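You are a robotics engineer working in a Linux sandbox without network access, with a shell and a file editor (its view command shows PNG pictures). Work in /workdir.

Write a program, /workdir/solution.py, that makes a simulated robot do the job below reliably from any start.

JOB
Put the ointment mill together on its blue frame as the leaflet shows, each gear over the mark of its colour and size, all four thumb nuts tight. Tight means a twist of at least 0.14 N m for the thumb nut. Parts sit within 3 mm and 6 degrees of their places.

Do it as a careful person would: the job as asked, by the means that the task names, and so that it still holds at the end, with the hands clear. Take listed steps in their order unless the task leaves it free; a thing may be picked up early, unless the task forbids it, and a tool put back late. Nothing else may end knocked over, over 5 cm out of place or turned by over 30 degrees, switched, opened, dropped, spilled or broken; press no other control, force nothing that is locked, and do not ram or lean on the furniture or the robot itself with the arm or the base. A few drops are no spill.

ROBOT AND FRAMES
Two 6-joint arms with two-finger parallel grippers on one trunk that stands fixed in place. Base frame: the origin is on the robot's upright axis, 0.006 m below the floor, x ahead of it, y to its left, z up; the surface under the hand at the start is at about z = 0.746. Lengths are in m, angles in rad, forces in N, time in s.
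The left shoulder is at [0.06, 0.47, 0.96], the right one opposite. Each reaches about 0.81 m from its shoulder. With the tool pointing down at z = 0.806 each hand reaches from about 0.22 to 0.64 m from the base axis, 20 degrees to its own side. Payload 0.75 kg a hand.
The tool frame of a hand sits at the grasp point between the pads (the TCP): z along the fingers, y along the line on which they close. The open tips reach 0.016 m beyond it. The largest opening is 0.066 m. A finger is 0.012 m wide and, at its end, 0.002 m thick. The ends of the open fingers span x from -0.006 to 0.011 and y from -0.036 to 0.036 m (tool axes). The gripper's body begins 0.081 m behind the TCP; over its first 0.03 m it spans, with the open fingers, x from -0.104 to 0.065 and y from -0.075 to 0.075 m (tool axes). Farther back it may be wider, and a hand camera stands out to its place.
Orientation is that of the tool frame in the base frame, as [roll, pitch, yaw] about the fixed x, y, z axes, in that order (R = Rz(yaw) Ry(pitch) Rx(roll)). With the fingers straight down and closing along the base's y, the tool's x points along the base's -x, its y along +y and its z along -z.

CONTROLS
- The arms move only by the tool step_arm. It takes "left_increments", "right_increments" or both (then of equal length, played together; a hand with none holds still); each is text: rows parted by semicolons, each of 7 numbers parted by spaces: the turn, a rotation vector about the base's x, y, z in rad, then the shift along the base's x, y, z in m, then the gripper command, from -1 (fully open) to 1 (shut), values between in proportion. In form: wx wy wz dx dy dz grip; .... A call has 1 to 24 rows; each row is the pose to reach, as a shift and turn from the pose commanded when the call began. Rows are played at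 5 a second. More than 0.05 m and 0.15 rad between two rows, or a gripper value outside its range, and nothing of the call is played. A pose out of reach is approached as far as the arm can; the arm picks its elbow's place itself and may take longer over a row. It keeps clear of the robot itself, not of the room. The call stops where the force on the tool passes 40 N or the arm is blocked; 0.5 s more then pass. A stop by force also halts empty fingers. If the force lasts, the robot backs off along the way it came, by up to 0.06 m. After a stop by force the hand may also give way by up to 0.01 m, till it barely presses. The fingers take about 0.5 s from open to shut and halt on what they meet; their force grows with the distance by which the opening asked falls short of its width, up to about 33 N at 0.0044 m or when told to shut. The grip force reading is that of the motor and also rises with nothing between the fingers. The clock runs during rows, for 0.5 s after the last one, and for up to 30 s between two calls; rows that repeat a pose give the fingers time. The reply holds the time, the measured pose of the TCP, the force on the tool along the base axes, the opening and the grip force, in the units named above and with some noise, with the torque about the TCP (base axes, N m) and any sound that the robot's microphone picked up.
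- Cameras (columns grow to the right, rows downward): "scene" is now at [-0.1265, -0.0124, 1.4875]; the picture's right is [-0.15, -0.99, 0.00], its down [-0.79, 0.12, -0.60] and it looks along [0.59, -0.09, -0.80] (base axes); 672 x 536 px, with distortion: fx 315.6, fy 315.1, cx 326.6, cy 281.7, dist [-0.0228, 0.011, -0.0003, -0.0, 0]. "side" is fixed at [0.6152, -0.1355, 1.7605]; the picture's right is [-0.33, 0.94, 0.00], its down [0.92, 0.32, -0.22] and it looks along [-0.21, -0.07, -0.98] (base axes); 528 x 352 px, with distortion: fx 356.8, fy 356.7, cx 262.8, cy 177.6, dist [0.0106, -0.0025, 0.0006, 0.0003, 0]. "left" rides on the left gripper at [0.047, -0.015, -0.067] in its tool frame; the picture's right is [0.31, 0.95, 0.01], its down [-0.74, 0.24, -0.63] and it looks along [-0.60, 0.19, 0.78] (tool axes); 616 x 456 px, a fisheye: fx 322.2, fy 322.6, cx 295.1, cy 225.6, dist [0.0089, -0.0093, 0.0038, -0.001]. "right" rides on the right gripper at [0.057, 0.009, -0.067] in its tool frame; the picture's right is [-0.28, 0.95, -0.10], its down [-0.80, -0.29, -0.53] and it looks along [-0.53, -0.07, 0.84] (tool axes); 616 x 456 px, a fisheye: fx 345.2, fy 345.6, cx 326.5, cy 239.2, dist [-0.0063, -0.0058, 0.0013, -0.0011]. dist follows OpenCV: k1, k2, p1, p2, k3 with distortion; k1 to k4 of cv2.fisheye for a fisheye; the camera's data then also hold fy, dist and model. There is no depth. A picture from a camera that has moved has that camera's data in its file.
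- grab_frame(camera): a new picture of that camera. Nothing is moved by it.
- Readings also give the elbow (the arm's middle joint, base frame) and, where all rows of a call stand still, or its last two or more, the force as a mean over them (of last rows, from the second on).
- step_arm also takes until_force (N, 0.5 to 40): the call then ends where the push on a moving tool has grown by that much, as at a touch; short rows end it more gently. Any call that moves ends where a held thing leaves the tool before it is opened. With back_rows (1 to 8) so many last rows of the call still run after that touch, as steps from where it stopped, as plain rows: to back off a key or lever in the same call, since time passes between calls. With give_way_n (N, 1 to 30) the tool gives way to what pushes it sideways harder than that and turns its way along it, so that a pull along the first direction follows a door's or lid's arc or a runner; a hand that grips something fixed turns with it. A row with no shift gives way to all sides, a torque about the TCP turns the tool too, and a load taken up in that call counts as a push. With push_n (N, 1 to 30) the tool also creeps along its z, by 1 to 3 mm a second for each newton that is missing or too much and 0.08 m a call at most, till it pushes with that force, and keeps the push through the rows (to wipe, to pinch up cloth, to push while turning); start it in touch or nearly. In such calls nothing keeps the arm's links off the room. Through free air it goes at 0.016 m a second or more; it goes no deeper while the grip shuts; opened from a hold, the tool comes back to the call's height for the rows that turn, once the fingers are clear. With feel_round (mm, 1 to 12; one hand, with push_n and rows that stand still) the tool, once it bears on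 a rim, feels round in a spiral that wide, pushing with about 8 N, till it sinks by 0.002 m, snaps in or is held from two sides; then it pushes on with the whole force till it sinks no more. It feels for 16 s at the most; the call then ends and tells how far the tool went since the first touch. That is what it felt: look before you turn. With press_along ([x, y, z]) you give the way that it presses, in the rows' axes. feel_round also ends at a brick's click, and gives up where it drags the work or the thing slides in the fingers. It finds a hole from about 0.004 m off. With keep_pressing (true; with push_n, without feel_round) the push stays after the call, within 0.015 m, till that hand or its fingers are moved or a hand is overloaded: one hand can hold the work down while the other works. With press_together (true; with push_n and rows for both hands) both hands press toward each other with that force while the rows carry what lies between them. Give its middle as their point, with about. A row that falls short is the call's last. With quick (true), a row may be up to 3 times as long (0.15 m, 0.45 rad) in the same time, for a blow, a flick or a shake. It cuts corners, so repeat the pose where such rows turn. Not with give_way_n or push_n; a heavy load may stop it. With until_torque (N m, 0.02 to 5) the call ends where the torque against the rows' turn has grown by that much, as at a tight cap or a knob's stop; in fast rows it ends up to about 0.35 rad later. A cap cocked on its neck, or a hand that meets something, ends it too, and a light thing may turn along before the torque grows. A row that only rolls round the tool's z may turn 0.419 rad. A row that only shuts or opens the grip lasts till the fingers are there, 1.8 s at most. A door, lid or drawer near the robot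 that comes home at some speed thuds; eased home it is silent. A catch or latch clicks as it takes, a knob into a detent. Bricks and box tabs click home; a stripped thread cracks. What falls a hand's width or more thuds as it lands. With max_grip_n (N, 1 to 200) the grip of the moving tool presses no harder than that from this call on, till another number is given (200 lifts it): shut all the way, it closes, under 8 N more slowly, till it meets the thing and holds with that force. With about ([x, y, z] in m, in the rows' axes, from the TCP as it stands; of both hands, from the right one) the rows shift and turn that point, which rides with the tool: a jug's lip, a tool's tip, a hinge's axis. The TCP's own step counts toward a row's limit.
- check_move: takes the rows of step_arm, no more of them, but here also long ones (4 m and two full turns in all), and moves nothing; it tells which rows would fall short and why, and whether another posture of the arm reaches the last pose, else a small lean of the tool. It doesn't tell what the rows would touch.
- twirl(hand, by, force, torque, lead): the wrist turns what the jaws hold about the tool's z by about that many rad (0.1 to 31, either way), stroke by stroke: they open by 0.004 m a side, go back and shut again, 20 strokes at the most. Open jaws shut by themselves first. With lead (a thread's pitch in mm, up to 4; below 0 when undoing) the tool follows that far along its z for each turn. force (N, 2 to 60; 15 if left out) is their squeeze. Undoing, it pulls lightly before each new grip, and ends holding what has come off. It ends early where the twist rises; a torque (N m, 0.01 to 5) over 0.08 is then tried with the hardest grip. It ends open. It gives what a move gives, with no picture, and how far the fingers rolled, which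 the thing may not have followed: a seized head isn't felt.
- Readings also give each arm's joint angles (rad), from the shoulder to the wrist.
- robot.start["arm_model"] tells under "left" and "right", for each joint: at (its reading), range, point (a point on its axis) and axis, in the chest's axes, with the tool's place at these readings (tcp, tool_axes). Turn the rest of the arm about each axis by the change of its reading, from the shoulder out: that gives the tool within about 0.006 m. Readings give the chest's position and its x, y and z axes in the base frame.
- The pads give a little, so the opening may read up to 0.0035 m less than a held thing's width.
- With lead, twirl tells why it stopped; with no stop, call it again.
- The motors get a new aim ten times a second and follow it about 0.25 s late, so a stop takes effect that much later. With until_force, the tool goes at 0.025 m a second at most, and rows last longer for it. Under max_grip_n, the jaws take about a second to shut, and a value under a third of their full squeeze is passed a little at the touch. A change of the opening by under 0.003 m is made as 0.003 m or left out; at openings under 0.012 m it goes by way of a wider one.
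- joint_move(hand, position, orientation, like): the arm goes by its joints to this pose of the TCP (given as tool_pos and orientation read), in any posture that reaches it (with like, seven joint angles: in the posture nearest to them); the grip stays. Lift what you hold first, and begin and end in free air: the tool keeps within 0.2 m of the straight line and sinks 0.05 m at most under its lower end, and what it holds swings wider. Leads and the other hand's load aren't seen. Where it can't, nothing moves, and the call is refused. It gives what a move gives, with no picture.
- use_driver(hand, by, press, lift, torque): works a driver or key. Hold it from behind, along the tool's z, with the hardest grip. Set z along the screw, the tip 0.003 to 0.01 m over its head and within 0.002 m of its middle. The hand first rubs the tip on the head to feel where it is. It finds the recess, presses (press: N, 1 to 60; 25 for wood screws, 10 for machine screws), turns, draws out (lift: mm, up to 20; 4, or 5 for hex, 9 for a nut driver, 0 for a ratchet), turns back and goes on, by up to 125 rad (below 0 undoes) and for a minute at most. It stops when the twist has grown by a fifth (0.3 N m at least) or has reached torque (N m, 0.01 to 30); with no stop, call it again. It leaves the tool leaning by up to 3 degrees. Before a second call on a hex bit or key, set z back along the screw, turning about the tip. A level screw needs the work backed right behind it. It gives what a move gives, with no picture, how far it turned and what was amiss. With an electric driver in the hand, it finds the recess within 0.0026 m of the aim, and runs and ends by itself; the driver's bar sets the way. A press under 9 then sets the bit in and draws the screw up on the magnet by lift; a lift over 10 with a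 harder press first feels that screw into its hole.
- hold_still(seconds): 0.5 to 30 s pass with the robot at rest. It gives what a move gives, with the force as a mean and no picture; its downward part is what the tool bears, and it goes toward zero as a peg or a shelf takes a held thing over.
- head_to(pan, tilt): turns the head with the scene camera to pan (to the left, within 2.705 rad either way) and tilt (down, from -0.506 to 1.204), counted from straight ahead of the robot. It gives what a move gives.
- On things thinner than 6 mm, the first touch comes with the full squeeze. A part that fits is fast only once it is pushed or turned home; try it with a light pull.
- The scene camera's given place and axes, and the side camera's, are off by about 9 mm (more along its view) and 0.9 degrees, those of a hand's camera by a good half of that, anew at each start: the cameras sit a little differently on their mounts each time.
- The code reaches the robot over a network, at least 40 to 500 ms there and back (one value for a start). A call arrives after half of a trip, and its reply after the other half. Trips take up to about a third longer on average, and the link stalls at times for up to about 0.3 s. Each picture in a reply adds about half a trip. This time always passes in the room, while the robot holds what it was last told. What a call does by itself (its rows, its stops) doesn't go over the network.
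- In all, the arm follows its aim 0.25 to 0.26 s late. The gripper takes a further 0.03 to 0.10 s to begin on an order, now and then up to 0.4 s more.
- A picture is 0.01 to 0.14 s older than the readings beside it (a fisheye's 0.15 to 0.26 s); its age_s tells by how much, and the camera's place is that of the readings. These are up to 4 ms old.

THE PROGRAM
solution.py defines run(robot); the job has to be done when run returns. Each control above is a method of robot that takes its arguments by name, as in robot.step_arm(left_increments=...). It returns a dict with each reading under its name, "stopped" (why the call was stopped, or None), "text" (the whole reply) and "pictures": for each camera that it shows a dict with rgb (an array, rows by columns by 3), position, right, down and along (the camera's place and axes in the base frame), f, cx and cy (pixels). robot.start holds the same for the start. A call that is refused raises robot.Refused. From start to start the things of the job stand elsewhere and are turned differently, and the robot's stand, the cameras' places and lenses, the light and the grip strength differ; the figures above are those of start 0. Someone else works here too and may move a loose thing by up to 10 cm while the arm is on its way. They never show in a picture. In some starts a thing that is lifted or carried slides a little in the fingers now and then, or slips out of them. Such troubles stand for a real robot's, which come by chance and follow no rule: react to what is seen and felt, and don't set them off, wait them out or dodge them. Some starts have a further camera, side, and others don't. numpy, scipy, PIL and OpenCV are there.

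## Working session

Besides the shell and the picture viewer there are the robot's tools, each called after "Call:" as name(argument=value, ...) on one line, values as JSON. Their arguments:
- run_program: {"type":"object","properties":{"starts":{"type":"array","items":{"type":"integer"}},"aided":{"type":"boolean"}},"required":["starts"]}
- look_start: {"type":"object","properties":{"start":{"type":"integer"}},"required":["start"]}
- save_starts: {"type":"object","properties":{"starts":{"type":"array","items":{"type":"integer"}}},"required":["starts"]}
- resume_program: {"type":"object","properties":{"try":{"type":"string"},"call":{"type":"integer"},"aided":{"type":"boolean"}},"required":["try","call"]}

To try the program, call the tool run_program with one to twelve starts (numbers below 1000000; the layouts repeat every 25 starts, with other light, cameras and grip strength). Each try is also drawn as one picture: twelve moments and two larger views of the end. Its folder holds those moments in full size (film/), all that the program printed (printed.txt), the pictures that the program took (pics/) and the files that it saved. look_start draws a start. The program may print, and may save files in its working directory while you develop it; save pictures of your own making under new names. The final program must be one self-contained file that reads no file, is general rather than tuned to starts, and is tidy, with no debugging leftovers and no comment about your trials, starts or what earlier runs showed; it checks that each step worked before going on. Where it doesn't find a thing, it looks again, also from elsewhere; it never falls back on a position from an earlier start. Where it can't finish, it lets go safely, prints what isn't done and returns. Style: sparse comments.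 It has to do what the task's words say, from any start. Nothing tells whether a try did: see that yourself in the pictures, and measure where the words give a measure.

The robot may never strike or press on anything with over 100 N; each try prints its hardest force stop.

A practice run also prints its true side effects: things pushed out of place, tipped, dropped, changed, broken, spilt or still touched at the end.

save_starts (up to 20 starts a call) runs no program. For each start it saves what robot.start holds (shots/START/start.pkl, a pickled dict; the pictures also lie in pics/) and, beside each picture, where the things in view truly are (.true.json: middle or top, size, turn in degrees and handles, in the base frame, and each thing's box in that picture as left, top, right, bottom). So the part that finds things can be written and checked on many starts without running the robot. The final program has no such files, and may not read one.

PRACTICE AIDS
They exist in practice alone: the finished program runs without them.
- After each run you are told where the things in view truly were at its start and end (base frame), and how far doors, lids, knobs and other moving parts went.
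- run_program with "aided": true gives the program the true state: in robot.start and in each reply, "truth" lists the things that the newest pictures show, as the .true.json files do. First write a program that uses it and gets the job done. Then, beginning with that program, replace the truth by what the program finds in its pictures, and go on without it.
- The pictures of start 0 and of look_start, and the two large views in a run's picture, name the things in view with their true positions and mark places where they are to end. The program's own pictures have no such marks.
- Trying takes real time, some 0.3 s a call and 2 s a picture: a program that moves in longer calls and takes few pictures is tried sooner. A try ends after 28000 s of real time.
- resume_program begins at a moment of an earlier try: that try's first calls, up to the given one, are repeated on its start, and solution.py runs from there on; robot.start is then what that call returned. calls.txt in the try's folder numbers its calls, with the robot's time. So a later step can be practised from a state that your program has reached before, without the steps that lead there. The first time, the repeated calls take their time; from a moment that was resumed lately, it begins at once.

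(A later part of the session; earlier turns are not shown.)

```bash
cd /workdir && cat src/d_belief.py src/e_view.py src/f_fit.py
```

```text
# ---------------------------------------------------------------- what is known, and how well

class Numbers:
    """Unknowns that add up."""

    def __init__(self, value):
        self.value = np.array(value, float)

    def nudge(self, step):
        self.value = self.value + step


class Offset(Numbers):
    """An unknown pose; its error is a shift and a turn in its own axes."""

    def nudge(self, step):
        self.value = self.value @ pose(step[:3], rot(step[3:]))


def twist_matrix(T):
    """Takes a shift and turn in the axes of T to the motion about the base's origin."""
    R = T[:3, :3]
    return np.block([[R, np.cross(T[:3, 3], R.T).T], [np.zeros((3, 3)), R]])


class Node:
    """A pose that hangs on its parent's."""

    def __init__(self, parent, offset):
        self.parent = parent
        self.offset = offset if isinstance(offset, Offset) else Offset(offset)

    @property
    def T(self):
        return self.offset.value if self.parent is None else self.parent.T @ self.offset.value

    def twists(self):
        return [(self.offset, twist_matrix(self.T))] + (self.parent.twists() if self.parent else [])

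    def hang(self, parent, T):
        self.parent, self.offset.value = parent, inv(parent.T) @ T


class Solid:
    """A shape at a fixed pose."""

    def __init__(self, shape, T, scale=1.0):
        self.shape, self.T, self.scale = shape, T, scale
        self.middle = self.world(shape.middle)

    def local(self, points):
        return (points - self.T[:3, 3]) @ self.T[:3, :3] / self.scale

    def world(self, points):
        return apply(self.T, np.asarray(points) * self.scale)

    def hides(self, eye, points, grow):
        eye, points = self.local(eye), self.local(points)
        near = norm(np.cross(unit(points - eye), self.shape.middle - eye)) < self.shape.reach + grow
        if near.any():
            near[near] = np.isfinite(self.shape.crossings(eye, points[near], grow)).any(1)
        return near

    def distance(self, points, enough):
        """How near the points come, or `enough` where all are farther off."""
        points = self.local(points)
        near = (abs(points - self.shape.middle) < self.shape.half + enough).all(1)
        return min(enough, self.shape.distance(points[near]).min()) if near.any() else enough

    def clearance(self, other, enough):
        if norm(self.middle - other.middle) > self.shape.reach + other.shape.reach + enough:
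            return enough
        return min(a.distance(b.world(b.shape.wire), enough) for a, b in ((self, other), (other, self)))


class Body(Node):
    """A thing whose pose is being estimated."""

    def __init__(self, name, shape, parent, offset, scale=None):
        super().__init__(parent, offset)
        self.name, self.shape, self.scale = name, shape, scale or Numbers([1.0])

    def solid(self, T=None):
        return Solid(self.shape, self.T if T is None else T, self.scale.value[0])


class Belief:
    """The joint covariance of all unknowns."""

    def __init__(self):
        self.owners, self.cov = [], np.zeros((0, 0))

    def slot(self, unknown):
        return np.array([i for i, owner in enumerate(self.owners) if owner is unknown], int)

    def drop(self, unknown):
        keep = [i for i, owner in enumerate(self.owners) if owner is not unknown]
        self.owners, self.cov = [self.owners[i] for i in keep], self.cov[np.ix_(keep, keep)]

    def loosen(self, unknown, spread):
        """Adds independent errors, given as standard deviations or as the columns of a matrix."""
        spread = np.diag(spread) if np.ndim(spread) == 1 else spread
        if unknown not in self.owners:
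            self.owners = self.owners + [unknown] * len(spread)
        self.cov = np.pad(self.cov, (0, len(self.owners) - len(self.cov)))
        self.cov[np.ix_(self.slot(unknown), self.slot(unknown))] += spread @ spread.T

    def start(self, unknown, spread):
        self.drop(unknown)
        self.loosen(unknown, spread)

    def matrix(self, terms):
        result = np.zeros((len(terms[0][1]), len(self.owners)))
        for unknown, block in terms:
            if unknown in self.owners:
                result[:, self.slot(unknown)] += block
        return result

    def root(self):
        values, vectors = np.linalg.eigh(self.cov)
        return vectors * np.sqrt(np.maximum(values, 0))

    def nudge(self, step):
        for unknown in dict.fromkeys(self.owners):
            unknown.nudge(step[self.slot(unknown)])

    def snapshot(self):
        return self.owners, self.cov, {unknown: unknown.value for unknown in self.owners}

    def restore(self, snapshot):
        self.owners, self.cov, values = snapshot
        for unknown, value in values.items():
            unknown.value = value


# ---------------------------------------------------------------- pictures

BINS = 8
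# For each paint, the range of hue, saturation and brightness against the room's white.
COLOURS = (((185, 0.2, 0), (228, 1, 9)), ((36, 0.38, 0.3), (62, 1, 9)), ((-20, 0.35, 0), (20, 1, 9)),
           ((95, 0.25, 0), (160, 1, 9)), ((20, 0.33, 0), (52, 1, 9)), ((-60, 0, 0), (300, 0.22, 0.6)),
           ((-60, 0, 0.6), (300, 0.2, 9)), ((-60, 0, 0), (300, 0.22, 9)))


def camera_pose(picture):
    u, _, vt = np.linalg.svd(np.array([picture["right"], picture["down"], picture["along"]]).T)
    return pose(picture["position"], u @ vt)


def bin_of(normals):
    return np.rint(np.arctan2(normals[..., 1], normals[..., 0]) * BINS / np.pi).astype(int) % BINS


class View:
    """A picture with its lens, its camera and the parts of the robot that block it."""

    def __init__(self, picture, camera, blockers=()):
        self.camera, self.blockers, self.T = camera, list(blockers), camera.T
        self.rgb = np.ascontiguousarray(picture["rgb"], dtype=np.uint8)
        self.size = np.array(self.rgb.shape[1::-1])
        self.focal = np.array([picture["f"], picture.get("fy", picture["f"])])
        self.centre = np.array([picture["cx"], picture["cy"]])
        self.fisheye = picture.get("model") == "fisheye"
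        self.dist = np.r_[picture.get("dist", ()), np.zeros(5)]
        self.image = cv2.GaussianBlur(np.sqrt(self.rgb.astype(np.float32) + 12) * 20, (0, 0), 0.6)
        self.free = np.zeros(self.rgb.shape[:2], np.uint8)
        self.free[3:-3, 3:-3] = 1
        if self.fisheye:
            rows, columns = np.indices(self.free.shape)
            self.free[np.hypot(columns - self.size[0] / 2, rows - self.size[1] / 2) > 0.44 * norm(self.size)] = 0
        self.distances, self.paints = self._edge_distances(), self._paints()

    def _paints(self):
        smooth = cv2.GaussianBlur(self.rgb.astype(np.float32), (0, 0), 1) + 1
        pixels = smooth[::4, ::4].reshape(-1, 3)
        pixels = pixels[pixels.max(1) >= 0.7 * np.percentile(pixels.max(1), 90)]
        paleness = pixels.min(1) / pixels.max(1)
        hsv = cv2.cvtColor(smooth / np.median(pixels[paleness >= min(0.75, np.median(paleness))], 0), cv2.COLOR_RGB2HSV)
        hsv[..., 0] = (hsv[..., 0] + 60) % 360 - 60
        return np.array([cv2.inRange(hsv, np.array(low, float), np.array(high, float)) > 0 for low, high in COLOURS])

    def _edge_distances(self):
        """For each direction, how many pixels it is to the nearest edge that runs that way."""
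        smooth = cv2.GaussianBlur(self.image, (0, 0), 0.6)
        dx, dy = cv2.Sobel(smooth, cv2.CV_32F, 1, 0), cv2.Sobel(smooth, cv2.CV_32F, 0, 1)
        channel = np.hypot(dx, dy).argmax(2)[..., None]
        dx, dy = (np.take_along_axis(d, channel, 2)[..., 0] for d in (dx, dy))
        low = max(14.0, 2.5 * np.percentile(np.hypot(dx, dy), 30))
        edges = cv2.Canny((4 * dx).astype(np.int16), (4 * dy).astype(np.int16), 4 * low, 8 * low, L2gradient=True) > 0
        angle = np.arctan2(dy, dx)
        return np.array([cv2.distanceTransform(np.uint8(~edges | (abs(np.sin(angle - k * np.pi / BINS)) > 0.34)),
                                               cv2.DIST_L2, 3) for k in range(BINS)])

    def uncovered(self, solids):
        mask = self.free.copy()
        for solid in solids:
            for piece in solid.shape.pieces:
                corners = solid.world((piece[:, None] + piece[::2]).reshape(-1, 3) / 2)
                corners = corners[(corners - self.eye) @ self.T[:3, 2] > 0.01]
                if len(corners):
                    cv2.fillConvexPoly(mask, cv2.convexHull(np.rint(self.project(corners)).astype(np.int32)), 0)
        return cv2.erode(mask, np.ones((3, 3), np.uint8))

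    def evidence(self, solids, width):
        """For each edge direction and each paint, what a pixel says for it where the solids don't explain it."""
        near = 1 / (1 + (self.distances / np.float32(width)) ** 2)
        edges = [layer - cv2.blur(layer, (int(10 * width) | 1,) * 2) for layer in near]
        return np.concatenate([edges, self.paints - np.float32(0.6)]) * self.uncovered(solids)

    def refresh(self):
        self.T = self.camera.T
        return self

    @property
    def eye(self):
        return self.T[:3, 3]

    def _lens(self, points):
        x, y, z = np.moveaxis(points, -1, 0)
        k = self.dist
        if self.fisheye:
            r = np.maximum(np.hypot(x, y), 1e-9)
            angle = np.arctan2(r, z)
            a2 = np.minimum(angle * angle, 2)
            gain = angle * (1 + a2 * (k[0] + a2 * (k[1] + a2 * (k[2] + a2 * k[3])))) / r
            return np.stack([x * gain, y * gain], -1)
        x, y = x / np.maximum(z, 1e-3), y / np.maximum(z, 1e-3)
        r2 = np.minimum(x * x + y * y, 3)
        gain = 1 + r2 * (k[0] + r2 * (k[1] + r2 * k[4])) + 2 * k[2] * y + 2 * k[3] * x
        return np.stack([x * gain + k[3] * r2, y * gain + k[2] * r2], -1)

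    def project(self, points):
        return self._lens((points - self.eye) @ self.T[:3, :3]) * self.focal + self.centre

    def rays(self, pixels):
        wanted = (np.asarray(pixels, float) - self.centre) / self.focal
        guess = wanted.copy()
        for _ in range(5):
            r = np.maximum(norm(guess), 1e-9)[..., None]
            ray = np.concatenate([guess, r / np.tan(r) if self.fisheye else np.ones_like(r)], -1)
            guess = guess + wanted - self._lens(ray)
        return unit(ray) @ self.T[:3, :3].T

    def cell(self, pixels):
        index = np.clip(np.rint(pixels), 0, self.size - 1).astype(np.intp)
        return index[..., 1], index[..., 0]

    def shows(self, pixels):
        return self.free[self.cell(pixels)] > 0

    def sees(self, points, solids):
        keep = self.shows(self.project(points))
        for solid in solids:
            if keep.any():
                keep[keep] = ~solid.hides(self.eye, points[keep] + 2 * MM * unit(self.eye - points[keep]), 0.3 * MM)
        return keep

    def edges(self, solid, others=(), framed=True):
        """The visible edge points of a solid: places, normals in the picture and weights."""
        points, tangents, weights = solid.shape.outline(solid.local(self.eye))
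        points, tangents = solid.world(points), tangents @ solid.T[:3, :3].T
        spread = norm(np.cross(unit(points - self.eye), tangents))
        keep = (spread > 0.2) & (self.sees(points, others) if framed else True)
        points, tangents = points[keep], tangents[keep]
        along = unit(self.project(points + 1e-4 * tangents) - self.project(points))
        return points, along[:, ::-1] * [-1, 1], (weights * np.minimum(1, 1.5 * spread))[keep]

    def slopes(self, points, origin):
        """Pixels that each point moves for a shift, a turn about the base's origin and a growth from `origin`."""
        pixels = self.project(points)
        g = np.stack([self.project(points + 1e-5 * e) - pixels for e in np.eye(3)], 2) / 1e-5
        return np.concatenate([g, np.cross(points[:, None], g), g @ (points - origin)[..., None]], 2)

    def steps(self, pixels, normals, span, count=4):
        """Offsets and strengths (0 to 1) of the clearest changes of colour along each normal."""
        offsets = np.arange(-span - 1.5, span + 1.6, 0.5)
        line = pixels[:, None] + offsets[:, None] * normals[:, None]
        along = (normals[:, ::-1] * [1, -1])[:, None]
        profile = sum(cv2.remap(self.image, (line + d * along).astype(np.float32), None, cv2.INTER_CUBIC,
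                                borderMode=cv2.BORDER_REPLICATE) for d in (-1.5, -0.5, 0.5, 1.5)) / 4
        change = norm(profile[:, 2:] - profile[:, :-2]) / np.sqrt(3)
        before, here, after = change[:, :-2], change[:, 1:-1], change[:, 2:]
        nearby = cv2.dilate(change, np.ones((1, 11), np.uint8))[:, 1:-1]
        peak = (here > before) & (here >= after) & (here > 0.35 * nearby) & self.shows(line[:, 2:-2])
        place = offsets[2:-2] + 0.25 * (after - before) / np.maximum(2 * here - before - after, 1e-6)
        strength = np.where(peak, here, 0)
        best = np.argsort(-strength, 1)[:, :count]
        strength = np.take_along_axis(strength, best, 1)
        return np.where(strength > 0, np.take_along_axis(place, best, 1), 99), strength ** 2 / (strength ** 2 + 12)


# ---------------------------------------------------------------- fitting bodies to pictures

class Sighting:
    """The edges of one body in one view, and how they move with the unknowns."""

    def __init__(self, belief, root, view, body, others):
        solid = body.solid()
        hiding = [other.solid() for other in others + view.blockers if other is not body]
        points, self.normals, self.weights = view.refresh().edges(solid, hiding)
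        self.view, self.pixels = view, view.project(points)
        self.slopes = view.slopes(points, solid.T[:3, 3])
        self.across = (self.slopes * self.normals[..., None]).sum(1)
        motion = belief.matrix(body.twists()) - belief.matrix(view.camera.twists())
        self.motion = np.vstack([motion, belief.matrix([(body.scale, np.eye(1) / solid.scale)])]) @ root
        middle = points.mean(0) if len(points) else solid.middle
        blur = 0.1 * MM + 0.0005 * norm(middle - view.eye)
        floor = np.zeros((7, 7))
        floor[:6, :6] = twist_matrix(pose(middle)) * np.repeat([blur, blur / body.shape.reach], 3)
        floor[:, 6] = np.r_[solid.T[:3, 3] - middle, 0, 0, 0, 1] * blur / body.shape.reach
        self.floor = floor @ floor.T


def align(sightings, rng):
    """Searches the range that the belief allows for the step that lays the edges on those of the pictures."""
    picks = [rng.permutation(len(s.pixels))[:220] for s in sightings]
    moves = [(s.slopes[p] @ s.motion) for s, p in zip(sightings, picks)]
    stacked = np.concatenate(moves)
    _, sizes, axes = np.linalg.svd(stacked.reshape(-1, stacked.shape[2]), full_matrices=False)
    sizes = sizes / np.sqrt(len(stacked))
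    axes, sizes = axes[sizes > 0.7], sizes[sizes > 0.7]
    if not len(sizes) or sizes[0] < 1.5:
        return np.zeros(stacked.shape[2])
    moves = [m @ axes.T for m in moves]

    def merit(steps, width):
        total = 0
        for s, p, m in zip(sightings, picks, moves):
            cells = s.view.cell(s.pixels[p] + np.einsum("pak,nk->npa", m, steps, optimize=True))
            total = total + 1 / (1 + (s.view.distances[(bin_of(s.normals[p]), *cells)] / width) ** 2) @ s.weights[p]
        return total / len(stacked) - 0.004 * (steps ** 2).sum(1)

    steps = np.vstack([np.zeros(len(sizes)), 1.3 * rng.normal(size=(2500, len(sizes)))])
    for width in np.geomspace(max(2.0, sizes[0] / 4), 1.2, 7):
        best = steps[np.argsort(-merit(steps, width))[:40]]
        scatter = rng.normal(size=(800, len(sizes))) * np.minimum(0.6 * width / sizes, 0.6)
        steps = np.vstack([best, np.tile(best, (20, 1)) + scatter])
    return best[0] @ axes


def match(sightings, moved, span, widths):
    """Least squares on the nearest edges; gives the step, its information and the share of edges that agree."""
    found = [s.view.steps(s.pixels, s.normals, span) for s in sightings]
    own = [np.zeros(7) for _ in sightings]
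    for width in np.repeat(widths, 2):
        information, pull, terms, shares = np.eye(len(moved)), -moved, [], []
        for s, (offsets, strengths), twist in zip(sightings, found, own):
            fits = strengths * np.exp(-0.5 * ((offsets - (s.across @ twist)[:, None]) / width) ** 2)
            weights = s.weights * fits.max(1)
            weighted = s.across.T * weights * 0.3 / width ** 2
            h, c = weighted @ s.across, weighted @ offsets[np.arange(len(fits)), fits.argmax(1)]
            soften = np.linalg.inv(np.eye(7) + h @ s.floor)
            terms.append((soften @ h, soften @ c))
            information = information + s.motion.T @ terms[-1][0] @ s.motion
            pull = pull + s.motion.T @ terms[-1][1]
            shares.append(weights.sum())
        step = np.linalg.solve(information, pull)
        own = [s.motion @ step + s.floor @ (c - h @ s.motion @ step) for s, (h, c) in zip(sightings, terms)]
    return step, information, sum(shares) / sum(s.weights.sum() for s in sightings)


def fit(belief, pairs, others=(), search=True):
    """Updates the belief from (view, body) pairs; gives the share of edges that agree and how many there are."""
    root, moved = belief.root(), np.zeros(len(belief.owners))
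    for span, widths in [(0, None)] * search + [(7, (3, 2, 1.4)), (4, (1.4, 1.0))]:
        sightings = [Sighting(belief, root, view, body, list(others)) for view, body in pairs]
        sightings = [s for s in sightings if s.weights.sum() > 8]
        if not sightings:
            return 0.0, 0.0
        if widths is None:
            step = align(sightings, np.random.default_rng(0))
        else:
            step, information, share = match(sightings, moved, span, widths)
        belief.nudge(root @ step)
        moved = moved + step
    cov = root @ np.linalg.solve(information, root.T)
    belief.cov = (cov + cov.T) / 2
    return share, sum(s.weights.sum() for s in sightings)


def paint_share(views, body, others):
    """How well the colours agree, for the paint that agrees least."""
    solid, hits, counts = body.solid(), np.zeros(len(PAINTS)), np.zeros(len(PAINTS))
    for view in views:
        points, paints = body.shape.surface(solid.local(view.refresh().eye))
        points = solid.world(points)
        seen = view.sees(points, [other.solid() for other in others + view.blockers if other is not body])
        np.add.at(hits, paints, seen * view.paints[(paints, *view.cell(view.project(points)))])
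        np.add.at(counts, paints, seen)
    return min(((hits + 2) / (counts + 2))[PAINTS.index(paint)] for paint in body.shape.paints
               if paint != "steel" or set(body.shape.paints) == {"steel"})


TILE, CELLS = 0.14, 29
OFFSETS = np.array(list(itertools.product(np.linspace(-1, 1, CELLS), repeat=2)))
KNOTS = np.array(list(itertools.product((-1, 0, 1), (-1, 0, 1), (0,))))
BLEND = np.prod([np.where(k == 0, 1 - u * u, u * (u + k) / 2)
                 for u, k in zip(OFFSETS.T[..., None], KNOTS.T)], 0).astype(np.float32)


def tile_merit(view, evidence, solid):
    """How well the picture bears out the solid at each cell of the tile around it."""
    points, normals, weights = view.edges(solid, framed=False)
    every = slice(None, None, len(points) // 70 + 1)
    spots, paints = solid.shape.surface(solid.local(view.eye))
    points = np.vstack([points[every], solid.world(spots[::2])])
    layers = np.r_[bin_of(normals[every]), BINS + paints[::2]]
    weights = np.r_[weights[every] / weights[every].sum(), np.full(len(spots[::2]), 0.35 / len(spots[::2]))]
    knots = view.project(points + KNOTS[:, None] * TILE / 2).astype(np.float32) + np.float32(0.5)
    columns, rows = (np.clip(BLEND @ knots[..., i], 0, int(view.size[i]) - 1).astype(np.int32) for i in (0, 1))
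    return evidence.take((layers * view.size[1] + rows) * view.size[0] + columns) @ weights.astype(np.float32)


def scan(views, body, rest, region, others):
    """The poses on the table, turned from `rest` about the upright, at which the body shows best."""
    others = [other.solid() for other in others if other is not body]
    hiding = [others + [b.solid() for b in view.refresh().blockers] for view in views]
    arc = 2 * np.pi / body.shape.folds
    count = int(arc * norm(apply(rest, body.shape.corners)[:, :2]).max() / (7 * MM)) + 1
    wanted = [PAINTS.index(paint) for paint in set(body.shape.paints)]
    evidence, peaks = {}, []
    for x, y in itertools.product(*(np.arange(low + TILE / 2, high + TILE / 2 - MM, TILE) for low, high in region)):
        height = apply(rest, body.shape.middle)[2]
        probes = np.c_[OFFSETS[::4] * (TILE / 2 + 0.7 * body.shape.reach) + (x, y), np.full(len(OFFSETS[::4]), height)]
        seen = [view.sees(probes, solids) for view, solids in zip(views, hiding)]
        worth = [s.mean() ** 2 / max(0.3, norm(view.eye - (x, y, height))) for view, s in zip(views, seen)]
        chosen = [i for i in np.argsort(worth)[::-1][:3] if seen[i].mean() > 0.15]
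        shown = [views[i].paints[(slice(None), *views[i].cell(views[i].project(probes[seen[i]])))] for i in chosen]
        if not chosen or not np.hstack(shown)[wanted].any(1).all():
            continue
        for i in chosen:
            if i not in evidence:
                evidence[i] = views[i].evidence(hiding[i], np.clip(0.7 / (views[i].eye[2] - height), 1.2, 4))
        yaws = np.arange(count) * arc / count
        merits = np.array([np.mean([tile_merit(views[i], evidence[i], body.solid(flat_pose(x, y, 0, yaw) @ rest))
                                    for i in chosen], 0) for yaw in yaws])
        best = merits.max(0).reshape(CELLS, CELLS)
        for cell in np.flatnonzero(best == cv2.dilate(best, np.ones((5, 5), np.uint8))):
            T = flat_pose(*(OFFSETS[cell] * TILE / 2 + (x, y)), 0, yaws[merits[:, cell].argmax()]) @ rest
            peaks.append((best.flat[cell], T))
    return sorted(peaks, key=lambda peak: -peak[0])
```

```bash
cd /workdir && cat src/g_arm.py src/h_world.py
```

```text
# ---------------------------------------------------------------- the arms

UPPER_ARM, FOREARM, WRIST = 0.3059, 0.3, 0.2
JOINTS = ((EZ, 0), (EY, UPPER_ARM), (EY, FOREARM), (EZ, 0), (EY, WRIST), (EZ, 0))
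LOWEST = np.array([-2.0, -0.9, 0.16, -2.2, 0.1, -2.95])
HIGHEST = np.array([2.0, 1.405, 2.6, 2.2, 2.14, 2.95])
LAG_UP = np.array([2.5, 1, 3, 5, 3, 5]) / 1000
LAG_DOWN = np.array([-3, -30, -7, -5, -6, -5]) / 1000
DOWN = np.diag([-1.0, 1.0, -1.0])
WIDEST = 0.066


def links(shoulder, q):
    """The pose at the end of each link."""
    poses = [pose(shoulder)]
    for (axis, length), angle in zip(JOINTS, q):
        R = rot(axis * angle)
        poses.append(poses[-1] @ pose(R[:, 2] * length, R))
    return poses


def joints_for(shoulder, T):
    wrist = T[:3, 3] - WRIST * T[:3, 2] - shoulder
    elbow = np.arccos(np.clip((wrist @ wrist - UPPER_ARM ** 2 - FOREARM ** 2) / (2 * UPPER_ARM * FOREARM), -1, 1))
    azimuth = np.arctan2(wrist[1], wrist[0])
    lift = np.arctan2(np.hypot(*wrist[:2]), wrist[2])
    lift -= np.arctan2(FOREARM * np.sin(elbow), UPPER_ARM + FOREARM * np.cos(elbow))
    M = (rot(EZ * azimuth) @ rot(EY * (lift + elbow))).T @ T[:3, :3]
    return np.array([azimuth, lift, elbow, np.arctan2(M[1, 2], M[0, 2]), np.arccos(np.clip(M[2, 2], -1, 1)),
                     np.arctan2(M[2, 1], -M[2, 0])])


def flipped(q):
    """The other posture of the wrist for the same pose."""
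    return np.r_[q[:3], wrap(q[3] + np.pi), -q[4], wrap(q[5] + np.pi)]


class Posture:
    """Where the tool truly is at given joint readings, by the arm's estimated errors."""

    SPREAD = np.r_[[0.012] * 3, [0.04] * 3, [0.008] * 2, [0.005] * 2, [4 * MM] * 3, [0.002] * 2]

    def __init__(self, arm, q):
        self.arm, self.q = arm, q

    @staticmethod
    def bending(q):
        """How the joints' zero errors and their sag under gravity enter the angles."""
        load = np.zeros((6, 4))
        level, upright = np.sin(q[1] + q[2]), np.cos(q[1] + q[2])
        load[1, 0] = 0.6 * np.sin(q[1]) + 0.4 * level - 0.8
        load[2, 1] = level - 0.9
        load[3, 2] = level * np.sin(q[3]) * np.sin(q[4])
        load[4, 3] = level * np.cos(q[3]) * np.cos(q[4]) + upright * np.sin(q[4])
        return np.c_[np.eye(6), load]

    def links(self):
        return links(self.arm.shoulder, self.q + self.bending(self.q) @ self.arm.errors.value[:10])

    @property
    def T(self):
        return self.arm.footing() @ self.links()[-1]

    def joint_twists(self):
        return np.array([twist_matrix(T)[:, 3:] @ axis for T, (axis, _) in zip(self.links(), JOINTS)]).T

    def twists(self):
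        footing = twist_matrix(pose(self.arm.shoulder))[:, :5]
        return [(self.arm.errors, np.c_[self.joint_twists() @ self.bending(self.q), footing])]


class Arm:
    """One arm: its readings, its estimated errors and its moves in joint space."""

    def __init__(self, rig, name):
        self.rig, self.name = rig, name
        self.side = 1 if name == "left" else -1
        self.shoulder = np.array([0.06, 0.47 * self.side, 0.96])
        self.errors = Numbers(np.zeros(len(Posture.SPREAD)))
        self.hand = Node(None, np.eye(4))
        self.read(rig.robot.start)
        self.aim, self.grip, self.load = self.q, WIDEST, None
        self.mount = Offset(inv(self.hand.T) @ camera_pose(rig.picture(name, rig.robot.start)))
        rig.belief.start(self.errors, Posture.SPREAD)
        rig.belief.start(self.mount, [4 * MM] * 3 + [0.4 * DEG] * 3)

    def read(self, reply):
        def value(key):
            return np.array(reply[f"{self.name}_{key}"], float)

        q = joints_for(self.shoulder, pose(value("tool_pos"), Rotation.from_euler("xyz", value("orientation")).as_matrix()))
        self.q = flipped(q) if value("joint angles")[5] < 0 else q
        self.opening, self.force = float(value("opening")), value("wrist_force")
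        self.hand.parent = Posture(self, self.q)

    def footing(self):
        errors = self.errors.value
        return shifted(turned(np.eye(4), np.r_[errors[13:], 0], self.shoulder), errors[10:13])

    def pose_at(self, q):
        return Posture(self, q).T @ self.hand.offset.value

    def solve(self, T):
        q = joints_for(self.shoulder, inv(self.footing()) @ T @ inv(self.hand.offset.value))
        return q - Posture.bending(q) @ self.errors.value[:10]

    @staticmethod
    def room(q):
        """How far the joints are from their limits."""
        return min((q - LOWEST).min(), (HIGHEST - q).min())

    def play(self, postures, **options):
        """One call of step_arm through these joint postures."""
        start = links(self.shoulder, self.aim)[-1]
        rows = [np.r_[np.roll(gap(links(self.shoulder, q)[-1], start), 3), 1 - 2 * self.grip / WIDEST] for q in postures]
        text = ";".join(" ".join(f"{x:.5f}" for x in row) for row in rows)
        reply = self.rig.call("step_arm", **{f"{self.name}_increments": text}, **options)
        self.aim = self.q if reply["stopped"] else postures[-1]
        return reply

    def follow(self, waypoints, pace=0.04, rest=0, **options):
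        """Goes through the waypoints at `pace` metres a row; false where the move was stopped."""
        postures = [self.aim]
        for q in waypoints:
            a = postures[-1]
            poses = [links(self.shoulder, a + (q - a) * s)[-1] for s in np.linspace(0, 1, 7)]
            steps = np.array([gap(B, A) for A, B in zip(poses, poses[1:])])
            count = int(6 * max(norm(steps[:, :3]).max() / pace, norm(steps[:, 3:]).max() / 0.135)) + 1
            postures += [a + (q - a) * (i + 1) / count for i in range(count)]
        postures = postures[1:] + postures[-1:] * rest
        return not any(self.play(postures[i:i + 24], **options)["stopped"] for i in range(0, len(postures), 24))

    def ease(self):
        """In free air the aim can lie no farther from the readings than friction allows."""
        self.aim = self.q + np.clip(self.aim - self.q, LAG_DOWN - 0.006, LAG_UP + 0.008)


# ---------------------------------------------------------------- the things on the table

WORKSPACE = ((0.2, 0.76), (-0.6, 0.38))
KIT = (GUARD, DRIVE, FEED, OUTLET, CHUTE, NUT, HOPPER, POT, BAR)
FLIP = pose(R=rot(EZ * np.pi))


class Part(Body):
    def __init__(self, kind, world, T):
        super().__init__(kind.name, kind.shape, world.table, inv(world.table.T) @ T, world.scale)
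        self.kind, self.seat = kind, None


class World:
    """Where the table, the frame and the parts are believed to be."""

    def __init__(self):
        self.belief = Belief()
        self.table, self.scale = Node(None, pose((0.45, 0, 0.74))), Numbers([0.96])
        self.belief.start(self.table.offset, [0, 0, 8 * MM, 0, 0, 0])
        self.belief.start(self.scale, [0.03])
        self.frame, self.cradle, self.parts, self.rear = None, None, [], WORKSPACE[0][1]

    @property
    def size(self):
        return self.scale.value[0]

    @property
    def height(self):
        return self.table.T[2, 3]

    @property
    def bodies(self):
        return [body for body in (self.frame, self.cradle) if body] + self.parts

    def solids(self, *left_out):
        return [body.solid() for body in self.bodies if body not in left_out]

    def loose(self, *kinds):
        return [part for part in self.parts if part.kind in kinds and part.parent is self.table]

    def seat_pose(self, seat, frame=None):
        return (self.frame.T if frame is None else frame) @ flat_pose(*np.array(seat[:3]) * MM * self.size, seat[3] * DEG)

    def doubt(self, part, shift, turn):
        """Lets a part be off by about this much, in the ways in which it can move."""
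        if part.parent is self.table and part.kind not in ROLLERS:
            spread = np.kron(np.eye(2), part.T[:3, :3].T) * [shift, shift, 0.2 * MM, 0, 0, turn]
        else:
            spread = [shift, shift, min(shift, 2 * MM), turn, turn / 2, turn]
        self.belief.start(part.offset, spread)

    def judge(self, part, views):
        """Fits the part to the views and tells how well it agrees with them, from 0 to 1."""
        share, amount = fit(self.belief, [(view, part) for view in views], self.bodies)
        return share * amount / (amount + 6) * min(1.0, paint_share(views, part, self.bodies) / 0.65)

    def track(self, part, views, least=0.5, poses=None):
        """Refines a part from the best of some poses; changes nothing where the pictures don't bear it out."""
        before, best, after = self.belief.snapshot(), least, None
        for T in poses or [part.T]:
            part.hang(part.parent, T)
            score = self.judge(part, views)
            if score > best:
                best, after = score, self.belief.snapshot()
            self.belief.restore(before)
        self.belief.restore(after or before)
        return best if after else 0.0

    def best_views(self, part, views, count=4):
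        solid = part.solid()
        worth = [view.refresh().edges(solid, self.solids(part) + [b.solid() for b in view.blockers])[2].sum()
                 / norm(view.eye - solid.middle) for view in views]
        return [views[i] for i in np.argsort(worth)[::-1][:count]]

    def find(self, kind, views, region=WORKSPACE, count=1):
        """Looks for parts of one kind and adds those that it finds."""
        rest = pose(EZ * (self.height + CRADLE_HEIGHT * self.size * (kind in ROLLERS)))
        peaks = scan(views, Part(kind, self, rest), rest, region, self.bodies)
        trials, before, found = [], self.belief.snapshot(), []
        for _, T in peaks[:4 + 3 * count]:
            for turn in (np.eye(4), FLIP)[:1 + (kind.shape.folds == 2 > kind.turns)]:
                part = Part(kind, self, T @ turn)
                self.doubt(part, 5 * MM, 3 * DEG)
                trials.append((self.judge(part, self.best_views(part, views)), part.T))
                self.belief.restore(before)
        for score, T in sorted(trials, key=lambda trial: -trial[0]):
            part = Part(kind, self, T)
            inside = part.solid().world(part.shape.inside)
            if score > 0.52 and len(found) < count and all(s.distance(inside, MM) > 0 for s in self.solids(self.cradle)):
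                self.doubt(part, 2 * MM, 1 * DEG)
                self.parts.append(part)
                found.append(part)
        return found

    def forget(self, part):
        self.parts.remove(part)
        self.belief.drop(part.offset)
```

```bash
cd /workdir && cat src/i_plan.py dev/e4.py dev/off.py dev/cal.py
```

```text
# ---------------------------------------------------------------- planning

Carry = namedtuple("Carry", "cost arm grasp target drop")


def hand_solids(T, opening):
    return [Solid(FINGERS[side], T @ pose(EY * side * opening / 2)) for side in (-1, 1)] + [Solid(PALM, T)]


def arm_solids(arm, q, opening):
    return hand_solids(arm.pose_at(q), opening) + [Solid(LINK, links(arm.shoulder, q)[3])]


def clearance(solids, obstacles, enough):
    return min([enough] + [a.clearance(b, enough) for a in solids for b in obstacles])


class Planner:
    """Chooses holds and ways that the arms can reach and that touch nothing."""

    def __init__(self, world, arms):
        self.world, self.arms = world, arms

    def hold(self, grasp):
        return pose(grasp.point * self.world.size - grasp.back, grasp.R)

    def opening(self, grasp, play=None):
        return min(WIDEST, grasp.width * self.world.size + (grasp.play if play is None else play))

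    def free_space(self, solids, obstacles, enough):
        """The clearance from the obstacles, the robot's stand and the leaflet that leans back behind the work."""
        corners = np.vstack([solid.world(solid.shape.corners) for solid in solids])
        rear = (self.world.rear + 0.35 * (corners[:, 2] - self.world.height) - corners[:, 0]).min()
        return min(rear, clearance(solids, obstacles + [Solid(STAND, np.eye(4))], enough))

    def grip_space(self, arm, T, opening, obstacles):
        solids = arm_solids(arm, arm.solve(T), opening)
        lowest = [solid.world(solid.shape.corners)[:, 2].min() - self.world.height for solid in solids]
        return min(self.free_space(solids[:2], obstacles, 4 * MM), min(lowest[:2]) + 2 * MM,
                   self.free_space(solids[2:], obstacles, 8 * MM) - 4 * MM, min(lowest[2:]) - 4 * MM)

    @staticmethod
    def strain(arm, T):
        """A cost for reaching a pose; infinite out of reach."""
        if norm(T[:3, 3] - WRIST * T[:3, 2] - arm.shoulder) > UPPER_ARM + FOREARM:
            return np.inf
        q = arm.solve(T)
        if arm.room(q) < 0.03:
            return np.inf
        return ((max(0, 0.55 - q[2]) / 0.25) ** 2 + (max(0, 0.5 - q[4]) / 0.25) ** 2 + (max(0, q[1] - 1.25) / 0.12) ** 2
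                + 0.2 * q[3] ** 2 + 0.03 * q[5] ** 2 + 1.5 * (1 + T[2, 2]))

    def carries(self, part, start, targets, arms):
        """All reachable ways to take the part from `start` to one of the targets, the easiest first."""
        turns = [pose(R=rot(EZ * 2 * np.pi * i / part.kind.turns)) for i in range(part.kind.turns)]
        found, known = [], {}
        for arm, grasp in itertools.product(arms, part.kind.grasps):
            hold = self.hold(grasp)
            cost = grasp.cost + self.strain(arm, start @ hold)
            for (i, target), turn in itertools.product(enumerate(targets), turns if np.isfinite(cost) else ()):
                key = (arm.name, i, *np.rint(turn @ hold * 999.9).flat)
                if key not in known:
                    known[key] = self.strain(arm, target @ turn @ hold)
                if np.isfinite(known[key]):
                    found.append(Carry(cost + known[key], arm, grasp, target @ turn, 0.0))
        return sorted(found, key=lambda carry: carry.cost)

    def best_carry(self, part, start, targets, arms=None, ignore=()):
        obstacles, best, known = self.world.solids(part, *ignore), None, {}

        def space(arm, T, opening, own=None):
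            key = (arm.name, opening, *np.rint(T * 999.9).flat)
            if key not in known:
                known[key] = self.grip_space(arm, T, opening, obstacles)
                if own is not None and clearance(hand_solids(T, opening), [own], MM) < MM:
                    known[key] = -1.0
            return known[key]

        for carry in self.carries(part, start, targets, arms or self.arms):
            if best and carry.cost >= best.cost:
                break
            hold = self.hold(carry.grasp)
            taking = space(carry.arm, start @ hold, self.opening(carry.grasp), part.solid(start))
            # The rollers nearly touch, so the fingers may have to let one slide the last bit down its slots.
            for drop in np.arange(0, 15 if part.kind in ROLLERS else 1, 2) * MM if taking > 0.5 * MM else ():
                leaving = space(carry.arm, shifted(carry.target, EZ * drop) @ hold, self.opening(carry.grasp, 3 * MM))
                leaving += 2 * MM * (part.kind in ROLLERS)
                cost = carry.cost + drop / (5 * MM) + sum(max(0, 4 - s / MM) ** 2 / 4 for s in (taking, leaving))
                if leaving > 0.5 * MM and (not best or cost < best.cost):
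                    best = carry._replace(cost=cost, drop=drop)
        return best


import pickle, time
class Rig:
    def __init__(self, robot):
        self.robot, self.belief = robot, Belief()
        self.arms = {name: Arm(self, name) for name in HANDS}
    def picture(self, name, reply=None):
        if reply is None or name not in reply["pictures"]:
            reply = self.robot.grab_frame(camera=name)
        return reply["pictures"][name]
    def call(self, control, **arguments):
        reply = getattr(self.robot, control)(**arguments); self.last=reply
        for arm in self.arms.values(): arm.read(reply)
        return reply
def camera_pose(picture):
    u, _, vt = np.linalg.svd(np.array([picture["right"], picture["down"], picture["along"]]).T)
    return pose(picture["position"], u @ vt)
def outlook(arm,target,distance,azimuth,slant,roll):
    R=rot(EZ*azimuth)@rot(-EY*slant); sight=-R[:,2]
    R=rot(sight*roll)@R@rot(EY*18*DEG)@DOWN
    return pose(target-distance*sight-R@arm.mount.value[:3,3],R)
def run(robot):
    t0=time.time(); print('wall',t0)
    np.set_printoptions(precision=3,suppress=True,linewidth=200)
    rig=Rig(robot); log=[]
    fr=[o for o in robot.start['truth'] if o['name']=='mill frame'][0]; table=fr['foot_top_z'][0]; target=np.r_[fr['centre'][:2],table+0.04]
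    def shot(c,tag):
        r=robot.grab_frame(camera=c); p=dict(r['pictures'][c]); p['rgb']=cv2.imencode('.png',p['rgb'])[1]
        log.append(dict(cam=c,tag=tag,pic=p,truth=r['truth'],reply={k:v for k,v in rig.last.items() if k!='pictures'}))
    def go(a,q):
        a.follow([q],rest=2); print(a.name,q,((a.q-q)*1000).round()); a.ease()
    def park(a): go(a,a.solve(pose((0.33,0.45*a.side,1.06),DOWN)))
    for a in rig.arms.values(): park(a)
    rig.call('head_to',pan=-0.1,tilt=0.93); shot('scene','scene')
    for a in rig.arms.values():
        for g,t in ((0.066,(0.33,0.12 if a.side>0 else -0.3,table)),(0.05,(0.55,0.15 if a.side>0 else -0.38,table))):
            a.grip=g; go(a,a.solve(outlook(a,np.array(t),0.38,-0.3*a.side,0.35 if g>0.06 else 0.5,0))); shot(a.name,'table')
        C=[outlook(a,target,d,az*DEG*-a.side,s*DEG,r*DEG) for d in (.27,.35) for az in range(-15,100,15) for s in (15,30,42,54) for r in (-50,0,50)]
        C=[a.solve(T) for T in C if T[2,3]>table+0.185 and T[0,3]<target[0]]; C=np.array([q for q in C if a.room(q)>0.2 and q[4]>0.5 and abs(q[3])<1.2])
        S=[C[np.argmin(norm(C-np.median(C,0)))]]
        for i in range(5): S.append(C[np.argmax(norm(C[:,None]-np.array(S)).min(1))])
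        for i in range(6):
            k=np.argmin(norm(np.array(S)-a.q)); a.grip=(0.066,0.04,0.066)[i%3]; go(a,S.pop(k)); shot(a.name,'frame')
        park(a)
    l,r=rig.arms['left'],rig.arms['right']; l.grip=0.066; r.grip=0.03
    for yaw in (0,1.2):
        go(r,r.solve(pose((0.33,-0.05,table+0.17),rot(EZ*yaw)@DOWN)))
        go(l,l.solve(outlook(l,np.array((0.33,-0.05,table+0.19)),0.26,-1.2,1.1,0))); shot('left','other')
    pickle.dump(dict(start={k:(v if k!='pictures' else {c:{a:b for a,b in p.items() if a!='rgb'} for c,p in v.items()}) for k,v in robot.start.items()},log=log),open('log.pkl','wb'))
    print('wall',time.time(),time.time()-t0,rig.last['time_s'])
import sys,pickle,glob,time,os
for f in sorted(glob.glob('/workdir/src/*.py')): exec(compile(open(f).read(),f,'exec'))
sys.path.insert(0,'/workdir/dev'); from mont import mont; from lay import things
np.set_printoptions(precision=2,suppress=True,linewidth=200)
def overlay(v,bodies,sc=1,focus=None,pad=15,size=None,others=(),flip=True):
    v.refresh(); al=list(dict.fromkeys(list(bodies)+list(others)+v.blockers))
    P=[v.project(v.edges(b.solid(),[o.solid() for o in al if o is not b])[0]) for b in bodies]+[np.zeros((0,2))]
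    x0,y0,x1,y1=0,0,*v.size
    if focus is not None:
        q=v.project(focus.solid().world(focus.shape.corners)); x0,y0=np.clip(q.min(0)-pad,0,v.size-20).astype(int); x1,y1=np.clip(q.max(0)+pad,20,v.size).astype(int)
    if size: sc=min(size[0]/(x1-x0),size[1]/(y1-y0))
    im=cv2.resize(v.rgb[y0:y1,x0:x1,::-1],None,fx=sc,fy=sc,interpolation=cv2.INTER_CUBIC)
    im=(255*(im/255.)**0.8).astype(np.uint8)
    for p in np.vstack(P): cv2.circle(im,tuple(np.rint(((p-[x0,y0]+.5)*sc-.5)*8).astype(int).tolist()),9 if sc>1.3 else 4,(255,0,255),-1,cv2.LINE_AA,3)
    return im[::-1,::-1].copy() if flip and v.fisheye else im
def unpack(p):
    p=dict(p); p['rgb']=cv2.imdecode(p['rgb'],1); return p
SH={'mill frame':frame_shape(),'drive roller':roller_shape(12.9,22.7),'feed roller':roller_shape(24.2,0),'outlet roller':roller_shape(0,14.2),'clamp bar':bar_shape(),'gear guard':guard_shape(),'hopper':hopper_shape(),'outlet chute':chute_shape(),'catch pot':pot_shape(),'thumb nut':nut_shape()}
def truthT(o,S):
    sh=SH[o['name']]; m=sh.middle.copy()
    if 'roller' in o['name']: m=np.array({'d':(0,0,4),'f':(-7.5,0,3.5),'o':(7.5,0,6)}[o['name'][0]])*MM
    return flat_pose(*o['centre'],o['yaw']*DEG)@pose(-m*S)
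exec(open('/workdir/dev/off.py').read())
class R0:
    def __init__(s,n):
        d=pickle.load(open(f'/workdir/runs/007_start{n}/log.pkl','rb')); s.start=d['start']; s.log=d['log']; s.robot=s; s.belief=B=Belief(); s.n=n
        s.arms={h:Arm(s,h) for h in HANDS}; s.views=[]
        s.table=Node(None,pose((0.45,0,0.74))); B.start(s.table.offset,[0,0,.008,0,0,0])
        s.scale=Numbers([0.96]); B.start(s.scale,[0.03])
        s.jaw={h:Offset(np.eye(4)) for h in HANDS}
        for l in s.log:
            for a in s.arms.values():
                a.hand=Node(None,np.eye(4)); a.read(l['reply'])
            bl={h:[Body('finger',FINGERS[e],Node(a.hand,s.jaw[h]),pose(EY*e*a.opening/2)) for e in (-1,1)]+[Body('palm',PALM,a.hand,np.eye(4))] for h,a in s.arms.items()}
            p=unpack(l['pic']); c=l['cam']
            if c=='scene': cam=Node(None,camera_pose(p)); B.start(cam.offset,[.008,.008,.012]+[.9*DEG]*3); v=View(p,cam,bl['left']+bl['right'])
            else: v=View(p,Node(s.arms[c].hand,s.arms[c].mount),bl[c][:2]+bl[OTHER[c]])
            v.cam=c; v.tag=l['tag']; s.views.append(v)
        s.truth=things(n); s.tf=[o for o in s.truth if o['name']=='mill frame'][0]
    def slack(s,v,k=1):
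        hand=v.camera.parent; M=np.linalg.solve(twist_matrix(hand.T),hand.parent.joint_twists())*np.array([1,1,1,2,2,2])*1e-3
        s.belief.start(hand.offset,k*np.c_[M,np.diag([.2*MM]*3+[.0005]*3)])
    def calibrate(s,verbose=False):
        B=s.belief; o=s.tf
        s.frame=F=Body('frame',frame_shape(),s.table,flat_pose(o['centre'][0]-.45+.012,o['centre'][1]-.012,0,(o['yaw']+2)*DEG),s.scale); B.start(F.offset,[.015,.015,0,0,0,3*DEG])
        for h in HANDS:
            V=[v for v in s.views if v.cam==h]; m0=s.arms[h].mount.value
            r=fit(B,[(v,f) for v in V[:8] for f in v.blockers[:2]])
            if verbose: print(h,'fingers',np.array(r),gap(s.arms[h].mount.value,m0)*1000)
        for h in HANDS:
            B.start(s.jaw[h],[1e-9]*6)
            k=np.r_[B.slot(s.jaw[h]),B.slot(s.arms[h].mount)]; M=np.vstack([np.eye(6),np.linalg.inv(twist_matrix(s.arms[h].mount.value))])*([s.js]*3+[0]*3); B.cov[np.ix_(k,k)]+=M@M.T
        V=[v for v in s.views if v.tag=='frame']+[v for v in s.views if v.tag in('table','other')]
        for v in V: s.slack(v)
        cov=B.cov.copy()
        r=np.array([fit(B,[(v,F)]) for v in V]).T
        if verbose: print(r[0])
        B.cov=cov; r=fit(B,[(v,F) for v in V],search=False); r2=fit(B,[(s.views[0],F)])
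        if verbose:
            print('joint',np.array(r),'scene',np.array(r2),'frame',(F.T[:3,3]-np.r_[o['centre'][:2],o['foot_top_z'][0]])*1000,round(yaw_of(F.T)/DEG-o['yaw'],1),'scale',s.scale.value*1000,round(sum(o['size'])/.576*1000))
            for h in HANDS:
                print(h,(s.arms[h].errors.value*1000).round(1),'jaw',s.jaw[h].value[:3,3]*1000); print('  slack rms',np.sqrt(np.mean([gap(v.camera.parent.offset.value,np.eye(4))**2 for v in V if v.cam==h],0))*1000)
    js=0.003
    def picture(s,n,r): return r["pictures"][n]
if __name__=='__main__':
    for n in sys.argv[1:]:
        t=time.time(); r=R0(int(n)); r.calibrate(True); print(n,'time',time.time()-t)
    mont([overlay(v,[r.frame]+v.blockers[:2]+(v.blockers[2:] if v.tag=='other' else []),1) for v in [r.views[i] for i in (3,5,11,14,17,18)]],'/workdir/tmp/m.png',3)
```

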